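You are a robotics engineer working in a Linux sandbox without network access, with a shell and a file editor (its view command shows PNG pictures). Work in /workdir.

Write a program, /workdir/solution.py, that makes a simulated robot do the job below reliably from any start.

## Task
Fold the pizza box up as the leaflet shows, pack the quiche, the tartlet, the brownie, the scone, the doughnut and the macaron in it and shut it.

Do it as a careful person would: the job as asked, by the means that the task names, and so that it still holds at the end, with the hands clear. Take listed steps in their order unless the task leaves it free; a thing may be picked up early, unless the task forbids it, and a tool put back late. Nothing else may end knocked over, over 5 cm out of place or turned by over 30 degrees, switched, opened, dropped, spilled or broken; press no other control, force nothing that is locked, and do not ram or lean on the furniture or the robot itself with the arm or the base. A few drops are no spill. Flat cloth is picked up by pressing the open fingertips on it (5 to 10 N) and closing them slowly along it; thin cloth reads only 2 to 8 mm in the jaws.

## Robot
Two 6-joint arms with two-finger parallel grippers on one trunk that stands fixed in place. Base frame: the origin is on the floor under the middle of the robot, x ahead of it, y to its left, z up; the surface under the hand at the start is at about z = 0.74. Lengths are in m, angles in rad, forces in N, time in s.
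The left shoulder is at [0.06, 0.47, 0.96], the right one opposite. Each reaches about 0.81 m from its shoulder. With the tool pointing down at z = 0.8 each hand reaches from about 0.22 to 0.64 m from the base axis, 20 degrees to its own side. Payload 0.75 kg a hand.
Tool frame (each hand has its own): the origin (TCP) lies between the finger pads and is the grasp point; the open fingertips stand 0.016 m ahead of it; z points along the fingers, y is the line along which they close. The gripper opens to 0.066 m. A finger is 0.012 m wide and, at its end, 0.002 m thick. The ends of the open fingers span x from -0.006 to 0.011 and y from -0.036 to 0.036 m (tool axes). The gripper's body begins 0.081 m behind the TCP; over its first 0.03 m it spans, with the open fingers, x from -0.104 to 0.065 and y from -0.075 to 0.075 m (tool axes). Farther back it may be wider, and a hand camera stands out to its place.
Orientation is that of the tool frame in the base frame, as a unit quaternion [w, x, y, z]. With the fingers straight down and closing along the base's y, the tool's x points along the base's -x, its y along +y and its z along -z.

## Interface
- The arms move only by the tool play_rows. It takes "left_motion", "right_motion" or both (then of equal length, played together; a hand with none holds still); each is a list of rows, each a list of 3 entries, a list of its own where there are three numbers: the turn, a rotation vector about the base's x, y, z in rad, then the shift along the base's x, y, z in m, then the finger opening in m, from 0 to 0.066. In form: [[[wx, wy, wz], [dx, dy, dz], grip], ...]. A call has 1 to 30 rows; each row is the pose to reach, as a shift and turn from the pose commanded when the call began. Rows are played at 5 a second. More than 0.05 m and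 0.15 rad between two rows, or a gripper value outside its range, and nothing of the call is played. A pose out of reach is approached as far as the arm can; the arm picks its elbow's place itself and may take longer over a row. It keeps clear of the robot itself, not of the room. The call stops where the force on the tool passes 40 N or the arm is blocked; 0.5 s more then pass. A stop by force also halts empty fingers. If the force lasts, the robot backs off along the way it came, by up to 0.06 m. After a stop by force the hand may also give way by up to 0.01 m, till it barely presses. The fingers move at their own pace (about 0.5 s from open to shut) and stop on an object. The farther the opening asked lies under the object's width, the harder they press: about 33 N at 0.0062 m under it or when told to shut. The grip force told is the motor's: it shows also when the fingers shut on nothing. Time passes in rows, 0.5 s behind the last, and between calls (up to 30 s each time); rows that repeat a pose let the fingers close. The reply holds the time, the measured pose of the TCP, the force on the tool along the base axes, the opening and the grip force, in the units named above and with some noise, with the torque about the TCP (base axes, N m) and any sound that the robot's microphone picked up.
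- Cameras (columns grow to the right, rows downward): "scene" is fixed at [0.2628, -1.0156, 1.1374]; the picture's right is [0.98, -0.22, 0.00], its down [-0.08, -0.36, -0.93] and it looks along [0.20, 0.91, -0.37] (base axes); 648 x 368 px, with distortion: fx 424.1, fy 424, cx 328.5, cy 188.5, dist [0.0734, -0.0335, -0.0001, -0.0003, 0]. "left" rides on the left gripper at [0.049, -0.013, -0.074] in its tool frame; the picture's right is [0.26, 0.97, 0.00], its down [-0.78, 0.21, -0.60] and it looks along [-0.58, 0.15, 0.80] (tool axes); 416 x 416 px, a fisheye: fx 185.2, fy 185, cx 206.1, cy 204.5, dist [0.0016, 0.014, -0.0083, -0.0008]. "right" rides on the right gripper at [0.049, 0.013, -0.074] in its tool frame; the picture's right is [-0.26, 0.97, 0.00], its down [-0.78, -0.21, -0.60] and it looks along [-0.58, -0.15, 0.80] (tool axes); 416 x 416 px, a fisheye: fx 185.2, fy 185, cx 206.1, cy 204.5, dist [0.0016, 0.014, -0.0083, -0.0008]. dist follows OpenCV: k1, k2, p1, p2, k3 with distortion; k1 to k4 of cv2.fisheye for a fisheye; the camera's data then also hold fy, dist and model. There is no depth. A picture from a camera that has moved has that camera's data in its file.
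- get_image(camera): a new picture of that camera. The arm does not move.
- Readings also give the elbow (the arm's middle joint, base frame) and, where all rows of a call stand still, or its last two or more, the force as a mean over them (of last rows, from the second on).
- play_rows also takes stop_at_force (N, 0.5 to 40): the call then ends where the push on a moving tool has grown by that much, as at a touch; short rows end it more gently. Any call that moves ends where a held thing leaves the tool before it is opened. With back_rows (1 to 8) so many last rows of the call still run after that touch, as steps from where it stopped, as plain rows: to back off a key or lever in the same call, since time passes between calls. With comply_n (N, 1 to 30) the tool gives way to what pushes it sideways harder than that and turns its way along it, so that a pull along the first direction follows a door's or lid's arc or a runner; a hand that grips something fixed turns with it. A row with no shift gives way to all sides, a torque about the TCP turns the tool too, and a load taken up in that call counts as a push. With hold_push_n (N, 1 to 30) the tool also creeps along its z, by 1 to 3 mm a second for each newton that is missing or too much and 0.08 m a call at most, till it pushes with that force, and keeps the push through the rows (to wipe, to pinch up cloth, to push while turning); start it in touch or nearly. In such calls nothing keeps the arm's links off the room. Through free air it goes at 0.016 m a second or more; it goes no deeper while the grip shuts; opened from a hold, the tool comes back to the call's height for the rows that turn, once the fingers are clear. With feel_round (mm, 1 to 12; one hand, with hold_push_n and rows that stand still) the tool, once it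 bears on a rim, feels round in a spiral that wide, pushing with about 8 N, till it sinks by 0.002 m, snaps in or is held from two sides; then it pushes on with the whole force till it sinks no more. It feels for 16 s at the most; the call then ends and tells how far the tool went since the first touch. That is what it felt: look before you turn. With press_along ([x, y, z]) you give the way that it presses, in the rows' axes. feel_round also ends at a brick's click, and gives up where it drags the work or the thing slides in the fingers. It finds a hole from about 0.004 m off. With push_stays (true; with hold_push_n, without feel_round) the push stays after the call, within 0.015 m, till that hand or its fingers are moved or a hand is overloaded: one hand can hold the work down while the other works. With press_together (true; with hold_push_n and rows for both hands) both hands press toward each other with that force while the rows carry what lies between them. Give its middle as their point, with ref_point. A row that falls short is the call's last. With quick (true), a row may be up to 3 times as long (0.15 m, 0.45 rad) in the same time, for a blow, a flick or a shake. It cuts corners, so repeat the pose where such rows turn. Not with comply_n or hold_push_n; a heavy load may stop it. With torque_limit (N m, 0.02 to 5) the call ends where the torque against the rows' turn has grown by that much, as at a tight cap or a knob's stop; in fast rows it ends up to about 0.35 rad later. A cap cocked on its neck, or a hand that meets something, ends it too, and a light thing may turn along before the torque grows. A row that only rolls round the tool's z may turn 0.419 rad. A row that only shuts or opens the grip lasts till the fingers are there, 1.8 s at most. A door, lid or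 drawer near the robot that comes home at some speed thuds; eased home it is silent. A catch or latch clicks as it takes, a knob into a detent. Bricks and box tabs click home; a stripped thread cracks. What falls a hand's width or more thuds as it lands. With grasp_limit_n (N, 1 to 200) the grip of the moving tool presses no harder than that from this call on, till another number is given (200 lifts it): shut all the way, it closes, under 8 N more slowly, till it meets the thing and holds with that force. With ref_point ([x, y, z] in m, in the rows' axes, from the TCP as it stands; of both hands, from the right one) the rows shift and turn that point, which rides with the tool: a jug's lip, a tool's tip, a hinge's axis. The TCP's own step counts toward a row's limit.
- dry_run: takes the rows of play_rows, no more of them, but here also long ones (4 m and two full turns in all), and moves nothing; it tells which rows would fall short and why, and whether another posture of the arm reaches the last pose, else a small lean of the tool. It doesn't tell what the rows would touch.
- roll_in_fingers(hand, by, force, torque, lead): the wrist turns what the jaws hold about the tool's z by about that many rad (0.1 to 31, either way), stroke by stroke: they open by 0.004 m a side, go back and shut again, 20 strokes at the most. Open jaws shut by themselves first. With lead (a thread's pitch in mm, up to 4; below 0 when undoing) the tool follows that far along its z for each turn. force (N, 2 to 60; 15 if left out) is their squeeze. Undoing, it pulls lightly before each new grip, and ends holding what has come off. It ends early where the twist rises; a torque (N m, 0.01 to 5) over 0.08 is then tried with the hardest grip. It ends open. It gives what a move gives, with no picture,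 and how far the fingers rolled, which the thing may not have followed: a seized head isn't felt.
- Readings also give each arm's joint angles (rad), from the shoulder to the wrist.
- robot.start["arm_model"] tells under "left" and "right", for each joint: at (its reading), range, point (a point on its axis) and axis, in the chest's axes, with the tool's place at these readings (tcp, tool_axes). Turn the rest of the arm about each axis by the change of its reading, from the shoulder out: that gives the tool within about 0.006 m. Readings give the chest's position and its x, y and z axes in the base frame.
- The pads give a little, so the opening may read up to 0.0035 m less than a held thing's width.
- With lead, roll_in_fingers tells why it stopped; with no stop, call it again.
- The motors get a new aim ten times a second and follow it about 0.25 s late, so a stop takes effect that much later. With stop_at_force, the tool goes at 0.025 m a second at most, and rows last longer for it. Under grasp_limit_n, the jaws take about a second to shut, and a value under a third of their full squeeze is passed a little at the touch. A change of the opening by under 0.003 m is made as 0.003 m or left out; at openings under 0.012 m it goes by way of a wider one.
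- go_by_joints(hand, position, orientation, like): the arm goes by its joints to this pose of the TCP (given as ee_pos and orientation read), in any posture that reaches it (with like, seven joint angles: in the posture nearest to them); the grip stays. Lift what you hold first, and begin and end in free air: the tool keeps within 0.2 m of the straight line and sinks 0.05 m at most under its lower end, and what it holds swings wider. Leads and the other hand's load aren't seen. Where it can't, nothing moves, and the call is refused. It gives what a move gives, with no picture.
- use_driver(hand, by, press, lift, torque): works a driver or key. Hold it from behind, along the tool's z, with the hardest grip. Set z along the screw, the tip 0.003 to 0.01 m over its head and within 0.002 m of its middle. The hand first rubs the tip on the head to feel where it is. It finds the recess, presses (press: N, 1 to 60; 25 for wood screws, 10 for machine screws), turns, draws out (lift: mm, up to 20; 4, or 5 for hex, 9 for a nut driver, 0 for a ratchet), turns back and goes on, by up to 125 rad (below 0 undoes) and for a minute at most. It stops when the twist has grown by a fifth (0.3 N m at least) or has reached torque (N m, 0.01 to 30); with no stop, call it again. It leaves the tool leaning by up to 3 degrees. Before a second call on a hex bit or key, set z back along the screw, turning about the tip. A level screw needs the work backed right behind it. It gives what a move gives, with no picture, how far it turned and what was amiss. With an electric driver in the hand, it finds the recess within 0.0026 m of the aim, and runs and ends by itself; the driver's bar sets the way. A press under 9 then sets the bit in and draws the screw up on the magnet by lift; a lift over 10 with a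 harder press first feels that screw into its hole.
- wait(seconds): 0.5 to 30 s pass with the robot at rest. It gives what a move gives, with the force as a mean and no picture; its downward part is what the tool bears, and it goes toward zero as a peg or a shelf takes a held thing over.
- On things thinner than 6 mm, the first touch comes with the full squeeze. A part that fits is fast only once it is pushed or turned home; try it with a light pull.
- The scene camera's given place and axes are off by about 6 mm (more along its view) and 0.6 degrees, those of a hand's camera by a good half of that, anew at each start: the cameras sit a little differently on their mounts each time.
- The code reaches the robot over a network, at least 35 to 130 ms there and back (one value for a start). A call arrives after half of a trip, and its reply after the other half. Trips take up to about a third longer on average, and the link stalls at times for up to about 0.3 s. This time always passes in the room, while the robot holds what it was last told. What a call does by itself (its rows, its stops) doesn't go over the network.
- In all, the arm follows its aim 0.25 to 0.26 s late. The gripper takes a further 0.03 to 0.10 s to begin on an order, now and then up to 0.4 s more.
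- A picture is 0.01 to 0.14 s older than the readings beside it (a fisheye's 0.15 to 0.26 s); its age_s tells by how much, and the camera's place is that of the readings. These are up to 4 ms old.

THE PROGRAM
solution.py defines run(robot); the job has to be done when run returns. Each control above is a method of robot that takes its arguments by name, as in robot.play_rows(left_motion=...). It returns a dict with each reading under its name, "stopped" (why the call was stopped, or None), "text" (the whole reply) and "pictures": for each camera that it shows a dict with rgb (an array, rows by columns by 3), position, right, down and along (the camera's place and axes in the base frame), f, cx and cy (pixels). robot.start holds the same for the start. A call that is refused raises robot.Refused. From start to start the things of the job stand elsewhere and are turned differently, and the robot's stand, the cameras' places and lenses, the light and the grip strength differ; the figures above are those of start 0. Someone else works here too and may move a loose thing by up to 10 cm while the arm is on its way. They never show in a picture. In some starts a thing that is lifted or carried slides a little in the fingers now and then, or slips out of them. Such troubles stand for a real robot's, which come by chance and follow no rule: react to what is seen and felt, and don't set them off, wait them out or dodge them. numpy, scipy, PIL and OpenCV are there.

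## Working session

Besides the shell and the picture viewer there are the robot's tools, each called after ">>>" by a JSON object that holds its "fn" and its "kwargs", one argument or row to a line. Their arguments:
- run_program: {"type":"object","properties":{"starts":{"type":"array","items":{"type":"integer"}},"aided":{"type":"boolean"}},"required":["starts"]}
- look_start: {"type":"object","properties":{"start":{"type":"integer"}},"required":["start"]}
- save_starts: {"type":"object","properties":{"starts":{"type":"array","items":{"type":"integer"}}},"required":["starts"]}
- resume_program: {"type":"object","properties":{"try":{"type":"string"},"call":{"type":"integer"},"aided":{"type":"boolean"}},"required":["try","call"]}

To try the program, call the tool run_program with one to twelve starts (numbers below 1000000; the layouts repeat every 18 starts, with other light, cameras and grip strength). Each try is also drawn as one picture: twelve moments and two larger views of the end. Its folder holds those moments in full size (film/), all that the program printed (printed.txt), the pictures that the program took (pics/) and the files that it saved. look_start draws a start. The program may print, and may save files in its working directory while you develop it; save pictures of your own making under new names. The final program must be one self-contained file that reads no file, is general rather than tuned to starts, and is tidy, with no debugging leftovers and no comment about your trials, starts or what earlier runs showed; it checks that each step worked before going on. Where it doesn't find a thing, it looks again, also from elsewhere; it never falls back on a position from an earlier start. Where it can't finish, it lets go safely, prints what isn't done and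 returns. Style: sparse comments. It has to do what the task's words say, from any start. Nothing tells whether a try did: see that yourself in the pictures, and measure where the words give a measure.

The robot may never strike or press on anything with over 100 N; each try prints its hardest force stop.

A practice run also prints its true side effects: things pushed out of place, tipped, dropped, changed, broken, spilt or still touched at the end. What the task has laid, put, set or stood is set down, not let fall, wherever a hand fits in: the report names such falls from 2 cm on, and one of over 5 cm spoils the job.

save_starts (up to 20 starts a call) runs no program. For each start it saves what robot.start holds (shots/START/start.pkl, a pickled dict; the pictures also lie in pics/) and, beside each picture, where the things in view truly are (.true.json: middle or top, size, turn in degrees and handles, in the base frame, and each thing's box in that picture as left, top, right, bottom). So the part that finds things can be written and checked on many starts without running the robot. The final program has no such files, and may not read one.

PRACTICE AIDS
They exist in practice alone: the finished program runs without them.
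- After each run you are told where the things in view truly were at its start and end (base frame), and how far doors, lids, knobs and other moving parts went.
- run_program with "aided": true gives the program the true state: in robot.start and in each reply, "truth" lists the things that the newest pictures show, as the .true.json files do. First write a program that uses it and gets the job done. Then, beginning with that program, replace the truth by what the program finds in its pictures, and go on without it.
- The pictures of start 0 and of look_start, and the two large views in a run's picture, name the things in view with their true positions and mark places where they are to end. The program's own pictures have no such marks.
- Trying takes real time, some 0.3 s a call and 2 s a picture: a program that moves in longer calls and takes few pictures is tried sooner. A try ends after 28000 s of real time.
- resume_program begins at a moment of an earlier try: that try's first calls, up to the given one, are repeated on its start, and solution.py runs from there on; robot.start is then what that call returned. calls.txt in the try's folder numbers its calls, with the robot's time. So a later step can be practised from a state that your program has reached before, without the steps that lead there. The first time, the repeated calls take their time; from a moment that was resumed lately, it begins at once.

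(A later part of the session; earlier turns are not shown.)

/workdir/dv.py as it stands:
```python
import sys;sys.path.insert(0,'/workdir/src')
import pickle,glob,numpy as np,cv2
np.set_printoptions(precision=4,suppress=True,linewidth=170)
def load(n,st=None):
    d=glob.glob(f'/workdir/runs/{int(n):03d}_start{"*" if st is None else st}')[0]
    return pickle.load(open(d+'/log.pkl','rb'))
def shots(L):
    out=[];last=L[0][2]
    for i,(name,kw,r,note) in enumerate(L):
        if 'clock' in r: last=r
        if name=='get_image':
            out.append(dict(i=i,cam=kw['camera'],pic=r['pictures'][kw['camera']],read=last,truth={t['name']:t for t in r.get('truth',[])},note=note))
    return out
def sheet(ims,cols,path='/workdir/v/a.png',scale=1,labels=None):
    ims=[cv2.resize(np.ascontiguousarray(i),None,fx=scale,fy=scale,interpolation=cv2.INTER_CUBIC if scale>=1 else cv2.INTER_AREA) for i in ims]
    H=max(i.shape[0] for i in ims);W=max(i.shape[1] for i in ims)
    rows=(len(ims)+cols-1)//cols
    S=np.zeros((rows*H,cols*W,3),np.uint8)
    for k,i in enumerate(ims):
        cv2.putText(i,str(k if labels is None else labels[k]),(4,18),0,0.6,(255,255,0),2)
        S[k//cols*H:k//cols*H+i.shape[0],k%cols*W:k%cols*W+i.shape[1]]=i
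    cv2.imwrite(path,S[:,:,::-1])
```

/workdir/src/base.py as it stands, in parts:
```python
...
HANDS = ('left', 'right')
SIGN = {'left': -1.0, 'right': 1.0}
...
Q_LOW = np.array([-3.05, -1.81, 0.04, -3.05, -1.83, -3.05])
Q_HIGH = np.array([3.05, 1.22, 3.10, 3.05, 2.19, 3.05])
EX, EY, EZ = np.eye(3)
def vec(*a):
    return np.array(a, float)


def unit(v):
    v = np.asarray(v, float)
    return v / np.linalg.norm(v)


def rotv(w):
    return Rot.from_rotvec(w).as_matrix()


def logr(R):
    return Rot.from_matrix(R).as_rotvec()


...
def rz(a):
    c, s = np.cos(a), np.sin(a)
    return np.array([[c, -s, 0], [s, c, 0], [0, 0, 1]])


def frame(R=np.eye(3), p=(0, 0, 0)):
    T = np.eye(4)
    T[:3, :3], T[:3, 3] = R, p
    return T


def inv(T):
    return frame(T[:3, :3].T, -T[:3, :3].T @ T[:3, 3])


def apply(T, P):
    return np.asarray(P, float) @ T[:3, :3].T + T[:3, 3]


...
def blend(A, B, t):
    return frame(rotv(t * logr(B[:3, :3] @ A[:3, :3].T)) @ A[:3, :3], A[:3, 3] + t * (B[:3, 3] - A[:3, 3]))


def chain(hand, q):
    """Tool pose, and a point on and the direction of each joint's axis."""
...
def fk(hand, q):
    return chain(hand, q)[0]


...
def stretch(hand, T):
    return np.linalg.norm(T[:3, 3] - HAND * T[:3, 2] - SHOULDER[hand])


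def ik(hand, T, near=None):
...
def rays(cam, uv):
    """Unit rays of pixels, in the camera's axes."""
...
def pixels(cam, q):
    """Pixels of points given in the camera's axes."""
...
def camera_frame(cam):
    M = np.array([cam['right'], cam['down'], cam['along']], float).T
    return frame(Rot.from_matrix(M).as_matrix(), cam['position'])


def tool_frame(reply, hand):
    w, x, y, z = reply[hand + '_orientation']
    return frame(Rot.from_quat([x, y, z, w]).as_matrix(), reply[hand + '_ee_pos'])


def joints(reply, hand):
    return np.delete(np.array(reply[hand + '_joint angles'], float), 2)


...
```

```bash
cd /workdir; cat > src/model.py <<'E'


# The box's own frame: x toward its left side, y toward its front, z up from the middle of the card.
TABLE, CARD = 0.74, 0.003


def make_panels():
    def mirrored(points):
        return points + [(-x, y) for x, y in points[::-1]]

    panels = {'base': (None, (0, 0), (1, 0), mirrored([(.0965, -.1015), (.0965, .1015)]))}
    for name, parent, at, way, half in [
            ('front', 'base', .1015, 1, [(.098, .1015), (.098, .1515)]),
            ('top', 'front', .1515, 1, [(.094, .1515), (.094, .1585)]),
            ('inner', 'top', .1585, 1, [(.0935, .1585), (.091, .2058)]),
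            ('back', 'base', -.1015, -1, [(.097, -.1515), (.097, -.1015)]),
            ('lid', 'back', -.1515, -1, [(.092, -.345), (.092, -.1515)]),
            ('flap', 'lid', -.345, -1, [(.075, -.3866), (.0874, -.345)])]:
        panels[name] = (parent, (0, at), (0, way), mirrored(half))
    for s, tag in ((1, '+'), (-1, '-')):
        for name, parent, at, way, shape in [
                ('side', 'base', (.0965, 0), (1, 0), [(.0965, -.098), (.1461, -.098), (.1461, .098), (.0965, .098)]),
                ('front ear', 'side' + tag, (.12, .098), (0, 1),
                 [(.0998, .098), (.1461, .098), (.1461, .1325), (.1349, .1575), (.0998, .1575)]),
                ('back ear', 'side' + tag, (.12, -.098), (0, -1),
                 [(.0995, -.1551), (.1344, -.1551), (.1443, -.1351), (.1443, -.098), (.0995, -.098)]),
                ('wing', 'lid', (.092, -.25), (1, 0),
                 [(.092, -.3384), (.1338, -.3217), (.1338, -.2024), (.1162, -.172), (.1, -.1587), (.092, -.155)])]:
            panels[name + tag] = (parent, (s * at[0], at[1]), (s * way[0], way[1]), [(s * x, y) for x, y in shape[::s]])
    return panels


PANELS = make_panels()
NAMES = list(PANELS)
HINGES = NAMES[1:]
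CUT, HOLE, FOLD = range(3)


def lineage(name):
    return [] if name == 'base' else lineage(PANELS[name][0]) + [name]


def make_marks():
    """Points along every edge and crease: panel, kind, hinge, place, outward direction."""
    marks = []

    def add(name, kind, hinge, a, b):
        a, b = vec(*a, 0), vec(*b, 0)
        n = max(1, int(np.linalg.norm(b - a) / 0.005))
        for t in (np.arange(n) + 0.5) / n:
            marks.append((NAMES.index(name), kind, hinge, a + t * (b - a), np.cross(unit(b - a), EZ)))

    for name, (_, _, _, shape) in PANELS.items():
        near = [n for n in HINGES if n == name or PANELS[n][0] == name]
        for a, b in zip(shape, shape[1:] + shape[:1]):
            on = [n for n in near if all(abs(np.dot(np.subtract(p, PANELS[n][1]), PANELS[n][2])) < 1e-4 for p in (a, b))]
            if on:
                add(name, FOLD, NAMES.index(on[0]), a, b)
            elif name == 'inner' and a[1] == b[1]:
                for x0, x1, y in ((.091, .073, .2058), (.068, .038, .2087), (.033, -.033, .2058),
                                  (-.038, -.068, .2087), (-.073, -.091, .2058)):
                    add(name, CUT, 0, (x0, y), (x1, y))
            else:
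                add(name, CUT, 0, a, b)
    for x0, x1 in ((.035, .0715), (-.0715, -.035)):
        slot = [(x0, .092), (x0, .0973), (x1, .0973), (x1, .092)]
        for a, b in zip(slot, slot[1:] + slot[:1]):
            add('base', HOLE, 0, a, b)
    return [np.array(column) for column in zip(*marks)]


MARK_PANEL, MARK_KIND, MARK_HINGE, MARK_AT, MARK_OUT = make_marks()
MOVED_BY = np.array([[h in lineage(n) for h in HINGES] for n in NAMES])


def panel_frames(box, angles):
    """For each panel, the transform from its place in the flat blank to its place in the room."""
    frames = {'base': box}
    for name in HINGES:
        parent, at, way, _ = PANELS[name]
        R = rotv(np.cross(vec(*way, 0), EZ) * angles[name])
        frames[name] = frames[parent] @ frame(R, vec(*at, 0) - R @ vec(*at, 0))
    return frames


def first_hit(frames, eye, directions, skip=None):
    """Distance along each ray to the nearest panel."""
    best = np.full(len(directions), np.inf)
    for k, name in enumerate(NAMES):
        back = inv(frames[name])
        o, d = apply(back, eye), directions @ back[:3, :3].T
        t = (np.sign(o[2]) * CARD / 2 - o[2]) / np.where(np.abs(d[:, 2]) < 1e-9, 1e-9, d[:, 2])
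        p = o[:2] + d[:, :2] * t[:, None]
        shape = np.array(PANELS[name][3])
        side = np.roll(shape, -1, 0) - shape
        across = side[:, 0] * (p[:, 1:] - shape[:, 1]) - side[:, 1] * (p[:, :1] - shape[:, 0])
        inside = (t > 0) & (across > 0).all(1)
        if skip is not None:
            inside &= skip != k
        best[inside] = np.minimum(best, t)[inside]
    return best
E
cat > src/track.py <<'E'


MOUNT = {h: frame(Rot.from_matrix([[-s * .2556, -.7758, -.5768], [.9667, -s * .205, -s * .1528],
                                   [0, -.5967, .8024]]).as_matrix(), (.0488, s * .0128, -.0732))
         for h, s in SIGN.items()}
OPEN, TIP = 0.066, vec(0.0034, 0, 0.016)
PLAY = vec(5, 2, 4, 5, 5, 7) * 1e-3
LOCAL = vec(4, 3, 5, 8, 8, 8) * 1e-3


def sample(image, uv, order=1):
    uv = uv.astype(np.float32)
    flat = uv.reshape(len(uv), -1, 2)
    return cv2.remap(image, flat[..., 0], flat[..., 1], order).reshape(uv.shape[:-1] + image.shape[2:])


def peak(values, steps):
    j = values[:, 1:-1].argmax(1) + 1
    i = np.arange(len(j))
    a, b, c = values[i, j - 1], values[i, j], values[i, j + 1]
    shift = np.clip(0.5 * (a - c) / np.minimum(a - 2 * b + c, -1e-6), -1, 1)
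    return steps[j] + shift * (steps[1] - steps[0]), np.where((b >= a) & (b >= c), b, 0)


class View:
    """A picture, with the arm's readings that go with it."""

    def __init__(self, cam, hand, q=None, way=None, read=None):
        self.cam, self.hand, self.q, self.way, self.read = cam, hand, q, way, read
        rgb = cam['rgb'].astype(np.float32)
        self.rgb = rgb
        bright = rgb.mean(2)
        grey = (bright > 0.5 * np.percentile(bright, 90)) & (rgb.max(2) < 250)
        grey &= np.abs(np.log((rgb[..., 0] + 1) / (rgb[..., 2] + 1))) < 0.27
        grey &= np.abs(np.log((2 * rgb[..., 1] + 1) / (rgb[..., 0] + rgb[..., 2] + 1))) < 0.08
        white = np.median(rgb[grey] / bright[grey, None], 0) if grey.sum() > 300 else np.ones(3)
        self.rgb = rgb = cv2.GaussianBlur(rgb / white.astype(np.float32), (0, 0), 0.7)
        self.brown = rgb[..., 0] - rgb[..., 2]
        self.bright = rgb.mean(2)
        self.chroma = self.brown / (rgb[..., 0] + rgb[..., 2] + 12)
        dark = ((self.bright < 105) & (self.chroma < 0.075)).astype(np.uint8)
        self.robot = cv2.dilate(cv2.morphologyEx(dark, cv2.MORPH_OPEN, np.ones((5, 5))), np.ones((7, 7)))
        y, x = np.indices(dark.shape)
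        self.robot[[0, -1]] = self.robot[:, [0, -1]] = 1
        if hand in HANDS:
            self.robot[np.hypot(x - cam['cx'], y - cam['cy']) > 195] = 1

    def clear(self, uv):
        h, w = self.robot.shape
        inside = (uv > 0).all(-1) & (uv[..., 0] < w - 1) & (uv[..., 1] < h - 1)
        return inside & (sample(self.robot, uv, 0) == 0)

    def project(self, C, points):
        return pixels(self.cam, (points - C[:3, 3]) @ C[:3, :3])

    def normals(self, C, points, along, out):
        """Pixels, the edges' outward normals in the picture, and pixels per metre of a shift."""
        uv = self.project(C, points)
        J = np.stack([(self.project(C, points + e * 1e-4) - uv) / 1e-4 for e in np.eye(3)], 2)
        t = np.einsum('nij,nj->ni', J, along)
        n = np.c_[-t[:, 1], t[:, 0]] / (np.linalg.norm(t, axis=1)[:, None] + 1e-9)
        grad = np.einsum('ni,nij->nj', n, J)
        flip = np.where((grad * out).sum(1) < 0, -1, 1)[:, None]
        return uv, n * flip, grad * flip, t

    def profile(self, image, uv, n, t, steps):
        spread = t[:, None, None] * vec(-0.0016, 0, 0.0016)[:, None]
        return sample(image, uv[:, None, None] + steps[:, None, None] * n[:, None, None] + spread).mean(2)


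class World:
    """Kalman filter over the box's pose, its creases, and the errors of both arms and their cameras."""

    def __init__(self):
        sizes = [('box', vec(.1, .1, .5)), ('angles', np.full(len(HINGES), 1e-3)), ('scene', vec(.008, .008, .008, .005, .005, .008))]
        for h in HANDS:
            sizes += [(h + 'offset', vec(.03, .012, .02, .05, .05, .05)), (h + 'local', LOCAL), (h + 'play', PLAY / 2),
                      (h + 'mount', vec(.004, .004, .004, .003, .003, .003))]
        ends = np.cumsum([len(s) for _, s in sizes])
        self.at = {name: np.arange(e - len(s), e) for (name, s), e in zip(sizes, ends)}
        self.x = np.zeros(ends[-1])
        self.P = np.diag(np.concatenate([s for _, s in sizes])**2)
        self.anchor = {h: np.zeros(6) for h in HANDS}
        for h in HANDS:
            self.x[self.at[h + 'play']] = PLAY

    def get(self, name):
        return self.x[self.at[name]]

    @property
    def box(self):
        x, y, yaw = self.get('box')
        return frame(rz(yaw), (x, y, TABLE + CARD / 2))

    @property
    def angles(self):
        return dict(zip(HINGES, self.get('angles')))

    def frames(self, **changed):
        return panel_frames(self.box, {**self.angles, **changed})

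    def forget(self, index, value, spread):
        self.x[index] = value
        self.P[index, :] = self.P[:, index] = 0
        self.P[index, index] = np.square(spread)

    def set_angle(self, name, value, spread=0.15):
        self.forget(self.at['angles'][HINGES.index(name)], value, spread)

    def loosen(self, shift=0.003, turn=0.015):
        i = self.at['box']
        self.P[i, i] += vec(shift, shift, turn)**2

    def memory(self, hand, q):
        return np.exp(-np.linalg.norm((q - self.anchor[hand]) * [1, 1, 1, .5, .5, .3]) / 0.7)

    def error(self, hand, q, way):
        """True joint angles less those read."""
        return self.get(hand + 'offset') + self.get(hand + 'local') * self.memory(hand, q) - self.get(hand + 'play') * way

    def tool(self, hand, q, way, read):
        return fk(hand, q + self.error(hand, q, way)) @ inv(fk(hand, q)) @ read

    def arrive(self, hand, q):
        a, i = self.memory(hand, q), self.at[hand + 'local']
        self.x[i] *= a
        self.P[i, :] *= a
        self.P[:, i] *= a
        self.P[i, i] += (1 - a * a) * LOCAL**2 + 0.0007**2
        self.anchor[hand] = q

    def mount(self, hand):
        m = self.get(hand + 'mount')
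        return MOUNT[hand] @ frame(rotv(m[:3]), m[3:])

    def camera(self, view):
        if view.hand == 'scene':
            m = self.get('scene')
            return camera_frame(view.cam) @ frame(rotv(m[:3]), m[3:])
        return self.tool(view.hand, view.q, view.way, view.read) @ self.mount(view.hand)

    def arm_rows(self, H, hand, q, way, points, grad):
        """How a measurement grad . point changes with the joint errors, for points that ride on the hand."""
        _, on, axes = chain(hand, q + self.error(hand, q, way))
        lever = np.stack([(np.cross(a, points - p) * grad).sum(1) for p, a in zip(on, axes)], 1)
        H[:, self.at[hand + 'offset']] = H[:, self.at[hand + 'local']] = lever
        H[:, self.at[hand + 'play']] = -lever * way

    def camera_rows(self, view, C, points, grad):
        H = np.zeros((len(points), len(self.x)))
        if view.hand != 'scene':
            self.arm_rows(H, view.hand, view.q, view.way, points, -grad)
        i = self.at['scene' if view.hand == 'scene' else view.hand + 'mount']
        H[:, i] = -np.c_[np.cross(points - C[:3, 3], grad) @ C[:3, :3], grad @ C[:3, :3]]
        return H

    def update(self, measure, rounds):
        """Iterated robust update; measure(k) gives residuals, their rows and their spread."""
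        x0, info = self.x.copy(), np.linalg.inv(self.P)
        for k in range(rounds):
            r, H, sigma, scale = measure(k)
            step = np.zeros(len(x0))
            for _ in range(4):
                w = 1 / sigma**2 / (1 + ((r - H @ step) / scale)**2)
                A = info + H.T @ (H * w[:, None])
                step = np.linalg.solve(A, H.T @ (w * r) - info @ (self.x - x0))
            self.x = self.x + step
        self.P = np.linalg.inv(A)

    def marks(self, view, frames):
        """The edges and creases that this picture should show."""
        C = self.camera(view)
        eye = C[:3, 3]
        T = np.array([frames[n] for n in NAMES])[MARK_PANEL]
        up, out = T[:, :3, 2], np.einsum('nij,nj->ni', T[:, :3, :3], MARK_OUT)
        points = np.einsum('nij,nj->ni', T[:, :3, :3], MARK_AT) + T[:, :3, 3]
        face = np.sign(((eye - points) * up).sum(1))
        points = points + up * face[:, None] * CARD / 2
        uv, n, grad, t = view.normals(C, points, np.cross(up, out), out)
        far = np.linalg.norm(points - eye, axis=1)
        sight = (points - eye) / far[:, None]
        ok = view.clear(uv) & (sight @ C[:3, 2] > 0.3) & (first_hit(frames, eye, sight, MARK_PANEL) > far - 0.004)
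        ok &= ((grad * out).sum(1) > 150) & (np.abs((sight * up).sum(1)) > 0.12)
        free = np.isinf(first_hit(frames, eye, rays(view.cam, uv + 2.5 * n) @ C[:3, :3].T))
        rim = -(grad * up).sum(1) * face * CARD > 1.0
        bend = np.array([0] + [np.arccos(min(1, frames[h][:3, 2] @ frames[PANELS[h][0]][:3, 2])) for h in HINGES])[MARK_HINGE]
        crease = (MARK_KIND == FOLD) & (bend < 0.1) & (MARK_PANEL == MARK_HINGE) & (face > 0)
        crease &= ~np.isin(MARK_HINGE, [NAMES.index('top'), NAMES.index('inner'), NAMES.index('front')])
        ok &= (MARK_KIND == HOLE) | crease | free & ((MARK_KIND == CUT) | (bend > 0.5)) | (MARK_KIND == CUT) & rim
        return C, [a[ok] for a in (MARK_PANEL, points, uv, n, grad, t, crease)]

    def edges(self, view, frames, reach):
        C, (panel, points, uv, n, grad, t, crease) = self.marks(view, frames)
        if len(uv) < 3:
            return np.zeros(0), np.zeros((0, len(self.x))), np.zeros(0, bool), panel, crease
        H = self.camera_rows(view, C, points, grad)
        H[:, self.at['box']] = np.c_[grad[:, :2], np.cross(points - self.box[:3, 3], grad)[:, 2]]
        for k, name in enumerate(HINGES):
            _, at, way, _ = PANELS[name]
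            axis = frames[name][:3, :3] @ np.cross(vec(*way, 0), EZ)
            H[:, self.at['angles'][k]] = MOVED_BY[panel, k] * (np.cross(axis, points - apply(frames[name], vec(*at, 0))) * grad).sum(1)
        radius = np.clip(2 + 2.5 * np.sqrt(((H @ self.P) * H).sum(1)), 2.5, reach)
        steps = np.arange(-np.ceil(radius.max()) - 4.5, np.ceil(radius.max()) + 4.6, 0.5)
        brown = view.profile(view.brown, uv, n, t, steps)
        bright = view.profile(view.bright, uv, n, t, steps)
        drop = (brown[:, 7:-9] - brown[:, 9:-7]) / (0.5 * brown[:, 4:-12].clip(0) + 25)
        dip = (0.5 * (bright[:, :-16] + bright[:, 16:]) + np.minimum(bright[:, :-16], bright[:, 16:])) / 1.5
        dip = (dip * 0.75 - bright[:, 8:-8]) / (bright[:, 8:-8] + 20) * 4
        steps = steps[8:-8]
        strength = np.where(crease[:, None], dip, drop) * (1 - 0.4 * (steps / radius[:, None])**2)
        r, best = peak(np.where(np.abs(steps) <= radius[:, None] + 0.5, strength, 0), steps)
        found = (best > 0.09) & view.clear(uv + r[:, None] * n) & ~(crease & (radius > 6))
        self.debug = (uv, n, r, found)
        return r, H, found, panel, crease

    def see(self, view, reach=20):
        """Refine everything from a picture; gives the share of the expected edges that were found in place."""
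        if view.hand != 'scene':
            self.arrive(view.hand, view.q)
        reaches = [reach]
        while reaches[-1] > 3:
            reaches.append(max(3, reaches[-1] * 0.6))
        reaches.append(3)

        def measure(k):
            r, H, found, _, crease = self.edges(view, self.frames(), reaches[k])
            return r[found], H[found], np.where(crease[found], 1.8, 1.2), max(0.6, reaches[k] / 5)

        self.update(measure, len(reaches))
        return self.agreement(view)

    def agreement(self, view, names=NAMES, **changed):
        r, _, found, panel, crease = self.edges(view, self.frames(**changed), 3)
        mine = np.isin(panel, [NAMES.index(n) for n in names]) & ~crease
        return (found & mine & (np.abs(r) < 1.5)).sum(), mine.sum()

    def see_fingers(self, view, width):
        """Find where the camera sits on its hand from the outline of the fingertips."""
        points, along, out = [], [], []
        for s in (-1, 1):
            a, b = vec(.0083, s * width / 2, .016), vec(-.0015, s * width / 2, .016)
            points += [a + (b - a) * t for t in (.2, .35, .5, .65, .8)]
            along, out = along + [EX] * 5, out + [EZ] * 5
            for t in np.linspace(.002, .026, 7):
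                d, e = vec(.2046, s * .4148, -1), vec(-.35, s * .0945, -1)
                points += [a + d * t + vec(0, s * .0021, 0), b + e * t]
                along, out = along + [d, e], out + [EX, -EX]
        points, along, out = np.array(points), np.array(along), np.array(out)
        i = self.at[view.hand + 'mount']
        level = np.log(view.bright + 20)
        C = self.mount(view.hand)
        uv, n, grad, t = view.normals(C, points, along, out)
        grid = np.arange(-2.8, 2.81, 0.2)
        shifts = np.stack(np.meshgrid(grid, grid, grid[::2]), -1).reshape(-1, 3) * np.sqrt(np.diag(self.P)[i[3:]])
        at = uv + (-shifts @ (grad @ C[:3, :3]).T)[..., None] * n
        score = np.clip(sample(level, at + 1.5 * n) - sample(level, at - 1.5 * n), -0.1, 0.35).mean(1)
        if score.max() < 0.2:
            return False
        start = shifts[score.argmax()]

        def measure(k):
            C = self.mount(view.hand)
            uv, n, grad, t = view.normals(C, points, along, out)
            H = np.zeros((len(points), len(self.x)))
            H[:, i] = -np.c_[np.cross(points - C[:3, 3], grad) @ C[:3, :3], grad @ C[:3, :3]]
            guess = H[:, i[3:]] @ start * (k == 0)
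            steps = np.arange(-3.5, 3.6, 0.5)
            v = view.profile(view.bright, uv + guess[:, None] * n, n, t * 0.5, steps)
            r, best = peak(v[:, 2:] - v[:, :-2], steps[1:-1])
            return (r + guess)[best > 10], H[best > 10], 1.0, 3.0 if k == 0 else 0.7

        self.update(measure, 4)
        return True
E
cat > src/arm.py <<'E'


FRICTION = vec(3, 12.5, 8.5, 3.5, 3, 4.5) * 1e-3


class Trouble(Exception):
    pass


def sag(hand, q):
    T, on, axes = chain(hand, q)
    return np.cross(T[:3, 3] - 0.1 * T[:3, 2] - on, EZ).__mul__(axes).sum(1) * vec(0, .044, .04, .09, .06, 0)


def reachable(hand, T, near=None, margin=0.0):
    q = ik(hand, T, near)
    return stretch(hand, T) < 0.597 - margin and (q > Q_LOW + 0.08).all() and (q < Q_HIGH - 0.08).all()


class Arm:
    """Plays true tool poses, allowing for the arm's sag, friction and measured errors."""

    def __init__(self, hand, world, reply):
        self.hand, self.world = hand, world
        self.way, self.trim, self.grip = np.zeros(6), np.zeros(6), OPEN
        self.take(reply)
        self.resync()

    def take(self, reply):
        self.read = tool_frame(reply, self.hand)
        self.q = joints(reply, self.hand)
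        if stretch(self.hand, self.read) < 0.59 and abs(self.q[4]) > 0.3:
            self.q = ik(self.hand, self.read, self.q)
        self.width = reply[self.hand + '_grip_width']
        self.force = np.array(reply.get(self.hand + '_mean force', reply[self.hand + '_wrist_force']))

    def resync(self):
        self.goal = self.pose
        self.wanted = self.q.copy()
        self.trim = np.zeros(6)
        self.command = fk(self.hand, self.q + sag(self.hand, self.q) + FRICTION * self.way)

    @property
    def pose(self):
        return self.world.tool(self.hand, self.q, self.way, self.read)

    def rows(self, poses, grips):
        """Rows for the poses, and the state of the arm after each."""
        rows, way, wanted = [], self.way, self.wanted
        for T, grip in zip(poses, grips):
            q = ik(self.hand, T, wanted)
            step = q - self.world.error(self.hand, q, way) - wanted
            way = np.clip(way + step / 0.0015, -1, 1)
            wanted = q - self.world.error(self.hand, q, way)
            C = fk(self.hand, wanted + sag(self.hand, wanted) + FRICTION * way + self.trim)
            rows.append((C, grip, way, wanted, T))
        return rows

    def line(self, T, step=0.03, turn=0.1, start=None):
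        A = self.goal if start is None else start
        n = int(max(np.linalg.norm(T[:3, 3] - A[:3, 3]) / step, np.linalg.norm(logr(T[:3, :3] @ A[:3, :3].T)) / turn)) + 1
        return [blend(A, T, k / n) for k in range(1, n + 1)]


class Body:
    def __init__(self, robot):
        self.robot, self.world = robot, World()
        self.arm = {h: Arm(h, self.world, robot.start) for h in HANDS}
        self.sounds = []

    def take(self, reply):
        self.reply = reply
        for arm in self.arm.values():
            arm.take(reply)
        self.sounds += [str(v) for k, v in reply.items() if 'sound' in k or 'hear' in k]

    def play(self, paths, grips=None, **options):
        """Move the hands along lists of true poses; a grip is one opening or one for each pose."""
        count = max(map(len, paths.values()))
        plans = {}
        for h, poses in paths.items():
            grip = (grips or {}).get(h, self.arm[h].grip)
            grip = list(grip) if np.ndim(grip) else [grip] * len(poses)
            pad = count - len(poses)
            plans[h] = self.arm[h].rows(list(poses) + [poses[-1]] * pad, grip + [grip[-1]] * pad)
        for first in range(0, count, 30):
            motion = {}
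            for h, plan in plans.items():
                A = self.arm[h].command
                motion[h + '_motion'] = [[logr(C[:3, :3] @ A[:3, :3].T).tolist(), (C[:3, 3] - A[:3, 3]).tolist(),
                                          float(np.clip(g, 0, OPEN))] for C, g, *_ in plan[first:first + 30]]
            reply = self.robot.play_rows(**motion, **options)
            self.take(reply)
            for h, plan in plans.items():
                arm = self.arm[h]
                arm.command, arm.grip, arm.way, arm.wanted, arm.goal = plan[first:first + 30][-1]
            short = [v for k, v in reply.items() if 'out of reach' in k]
            if reply['stopped'] or short:
                print('stopped:', reply['stopped'], *short)
                for h in plans:
                    self.arm[h].resync()
                return False
        return True

    def settle(self, hand, tolerance=0.001, tries=3):
        """In free air: trim the command until the hand is where it was sent."""
        arm = self.arm[hand]
        for _ in range(tries):
            miss = arm.wanted - arm.q
            off = apply(arm.pose, TIP) - apply(arm.goal, TIP)
            if np.linalg.norm(off) < tolerance and np.abs(miss).max() < 0.02:
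                break
            arm.trim = np.clip(arm.trim + 0.9 * miss, -0.04, 0.04)
            arm.wanted = arm.q.copy()
            if not self.play({hand: [arm.goal]}):
                return False
        return True

    def move(self, hand, T, grip=None, step=0.03, exact=None, **options):
        arm = self.arm[hand]
        done = self.play({hand: arm.line(T, step)}, None if grip is None else {hand: grip}, **options)
        return done and (exact is None or self.settle(hand, exact))

    def picture(self, camera):
        cam = self.robot.get_image(camera=camera)['pictures'][camera]
        if camera == 'scene':
            return View(cam, camera)
        arm = self.arm[camera]
        return View(cam, camera, arm.q, arm.way, arm.read)
E
sed -i 's/np.cross(T\[:3, 3\] - 0.1 \* T\[:3, 2\] - on, EZ).__mul__(axes).sum(1)/(np.cross(T[:3, 3] - 0.1 * T[:3, 2] - on, EZ) * axes).sum(1)/' src/arm.py
cat > core.py <<'E'
from dv import *
for _f in ('base','model','track','arm'): exec(open(f'/workdir/src/{_f}.py').read())
def draw(W,view,k=2):
    W.edges(view,W.frames(),3);uv,n,r,f=W.debug
    im=cv2.resize(view.cam['rgb'],None,fx=k,fy=k,interpolation=cv2.INTER_CUBIC)
    for a,ok,rr in zip(uv,f,r): cv2.circle(im,tuple(((a+.5)*k).astype(int).tolist()),1,(0,255,0) if ok and abs(rr)<1.5 else (255,0,0),-1)
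    return im
E
cat > t1.py <<'E'
from core import *
import time
for st,b in ((0,(-1.1,0.4348,-0.1712)),(7,(31.6,0.384,-0.092)),(13,(8,0.407,-0.22))):
    L=load(5,st);W=World();W.forget(W.at['box'],[b[1],b[2],np.radians(b[0])],[.002,.002,.01])
    ims=[];out=[];t0=time.time()
    for s in shots(L):
        h=s['cam'];q=joints(s['read'],h);j=s['i']-2
        while 'clock' not in L[j][2]: j-=1
        A=tool_frame(L[j][2],h);B=tool_frame(s['read'],h)
        way=np.tanh((ik(h,B,q)-ik(h,blend(A,B,0.85),q))/0.01)
        v=View(s['pic'],h,q,way,B);T0=W.tool(h,q,way,B)
        ok=W.see_fingers(v,0.066);a=W.see(v);T1=W.tool(h,q,way,B)
        out.append(f"{h[0]}{int(ok)} {a[0]}/{a[1]} {np.linalg.norm((T1-T0)[:3,3])*1e3:.1f}");ims.append(draw(W,v))
    print(st,round(time.time()-t0,1),' | '.join(out))
    for k in W.at:
        if 'local' not in k and k not in ('angles','scene'): print('  ',k,(W.get(k)*1e3).round(1))
    if st==7: sheet(ims[0:44:8],3,scale=0.75)
E
python3 t1.py
```

```text
0 5.3 l1 106/115 6.8 | l1 160/176 4.1 | l1 203/222 5.5 | l1 199/220 3.9 | l1 132/142 2.0 | l1 165/176 2.7 | l1 189/190 2.1 | l1 209/221 4.7 | l1 157/167 2.5 | l1 146/181 1.8 | l1 214/227 3.5 | l1 172/187 2.7 | l1 199/216 1.5 | l1 114/118 0.8 | l1 170/181 2.3 | l1 147/155 5.4 | l1 213/217 3.6 | l1 225/238 3.0 | l1 142/163 1.2 | l1 214/221 3.1 | l1 170/178 0.9 | l0 232/247 4.1 | r1 148/165 10.8 | r1 100/105 4.2 | r1 175/189 1.4 | r1 150/183 3.4 | r1 102/112 3.2 | r1 162/174 5.8 | r1 125/135 2.8 | r1 138/149 1.8 | r1 136/163 7.3 | r1 127/135 3.2 | r1 168/187 4.7 | r1 146/150 1.5 | r1 128/137 2.9 | r1 102/108 5.4 | r1 90/111 8.8 | r1 175/200 3.9 | r1 130/143 5.8 | r1 164/178 6.9 | r1 138/147 4.7 | r0 202/204 3.0 | r1 182/216 2.1 | r1 131/141 5.1
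   box [ 432.7 -176.2  -38.6]
   leftoffset [ 14.6  -0.2  -1.6  -0.3 -33.9  17.4]
   leftplay [4.6 3.9 6.3 4.3 5.3 8.4]
   leftmount [-1.   2.6 -2.7  3.2 -0.9 -1.8]
   rightoffset [-28.6  -1.9   3.6  35.8  36.8 -21.2]
   rightplay [8.1 3.7 5.8 8.  6.3 9.4]
   rightmount [-6.3  1.4  3.  -3.   1.6  2.9]
7 5.4 l1 97/98 2.1 | l1 206/216 2.6 | l1 176/203 3.8 | l1 130/137 2.5 | l1 127/128 2.6 | l1 105/105 1.4 | l1 173/177 0.7 | l1 175/177 1.5 | l1 190/200 2.1 | l1 83/92 0.8 | l1 178/179 1.2 | l1 207/228 0.7 | l1 211/221 0.9 | l1 89/93 0.6 | l1 236/246 1.6 | l1 135/135 1.3 | l1 230/234 0.9 | l1 220/237 0.5 | l1 122/123 0.8 | l1 216/224 1.6 | l1 145/145 0.7 | l1 236/246 0.5 | r1 215/229 7.3 | r1 92/92 4.1 | r1 251/257 1.1 | r1 201/220 1.5 | r1 123/123 2.2 | r1 241/242 2.1 | r1 217/223 1.1 | r1 164/175 2.9 | r1 196/214 4.3 | r1 152/154 0.5 | r1 163/164 1.9 | r1 155/155 1.8 | r1 129/129 2.1 | r1 186/197 0.8 | r1 147/148 0.7 | r1 176/178 1.3 | r1 201/201 1.7 | r1 190/191 1.3 | r1 217/234 1.2 | r1 207/209 1.0 | r1 288/301 0.4 | r1 179/191 1.5
   box [379.4 -91.3 546. ]
   leftoffset [-5.6 -6.1 11.1 12.2  6.7 -4.4]
   leftplay [0.5 1.  2.1 2.  1.8 1.7]
   leftmount [-5.  -2.6  4.8 -1.5  2.1 -0.8]
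   rightoffset [-30.8   0.4   0.   75.   40.  -57.5]
   rightplay [1.9 2.2 3.4 3.2 3.3 3.5]
   rightmount [ 0.5  5.6  4.3 -2.3 -1.7 -1.9]
13 5.1 l1 58/68 6.2 | l1 172/198 3.0 | l1 200/241 6.7 | l1 131/152 2.0 | l1 99/111 0.4 | l1 156/173 1.0 | l1 195/209 1.2 | l1 236/257 3.1 | l1 129/131 1.6 | l1 108/120 1.0 | l1 226/228 2.1 | l1 146/174 1.9 | l1 187/189 1.1 | l1 75/103 0.5 | l1 240/248 1.2 | l1 124/124 1.5 | l1 244/245 0.9 | l1 229/242 0.8 | l1 111/120 0.3 | l1 201/203 1.4 | l1 138/140 0.5 | l0 215/246 0.7 | r1 143/154 3.7 | r1 87/94 5.8 | r1 180/193 5.4 | r1 120/151 1.8 | r1 58/65 2.2 | r1 153/161 3.6 | r1 118/126 1.8 | r1 110/121 0.9 | r1 148/173 4.0 | r1 104/106 1.5 | r1 220/232 1.6 | r1 109/109 1.2 | r1 84/85 0.8 | r1 97/103 2.1 | r1 100/128 2.0 | r1 247/258 1.6 | r1 144/154 2.9 | r1 166/176 2.3 | r1 138/147 1.8 | r1 194/199 2.8 | r1 194/201 2.1 | r1 100/110 1.2
   box [ 408.9 -222.6  135. ]
   leftoffset [-18.9  -4.7  -1.8  72.5 -14.1 -30.7]
   leftplay [1.2 1.5 3.4 2.7 2.9 3.8]
   leftmount [-7.4 -0.6  0.7 -2.8 -0.   1.8]
   rightoffset [-18.7  -6.9  11.7  28.1  -9.5  20.6]
   rightplay [4.2 2.8 5.3 5.7 4.5 4.7]
   rightmount [-3.3  3.5  3.5  2.4  3.  -2.4]
```

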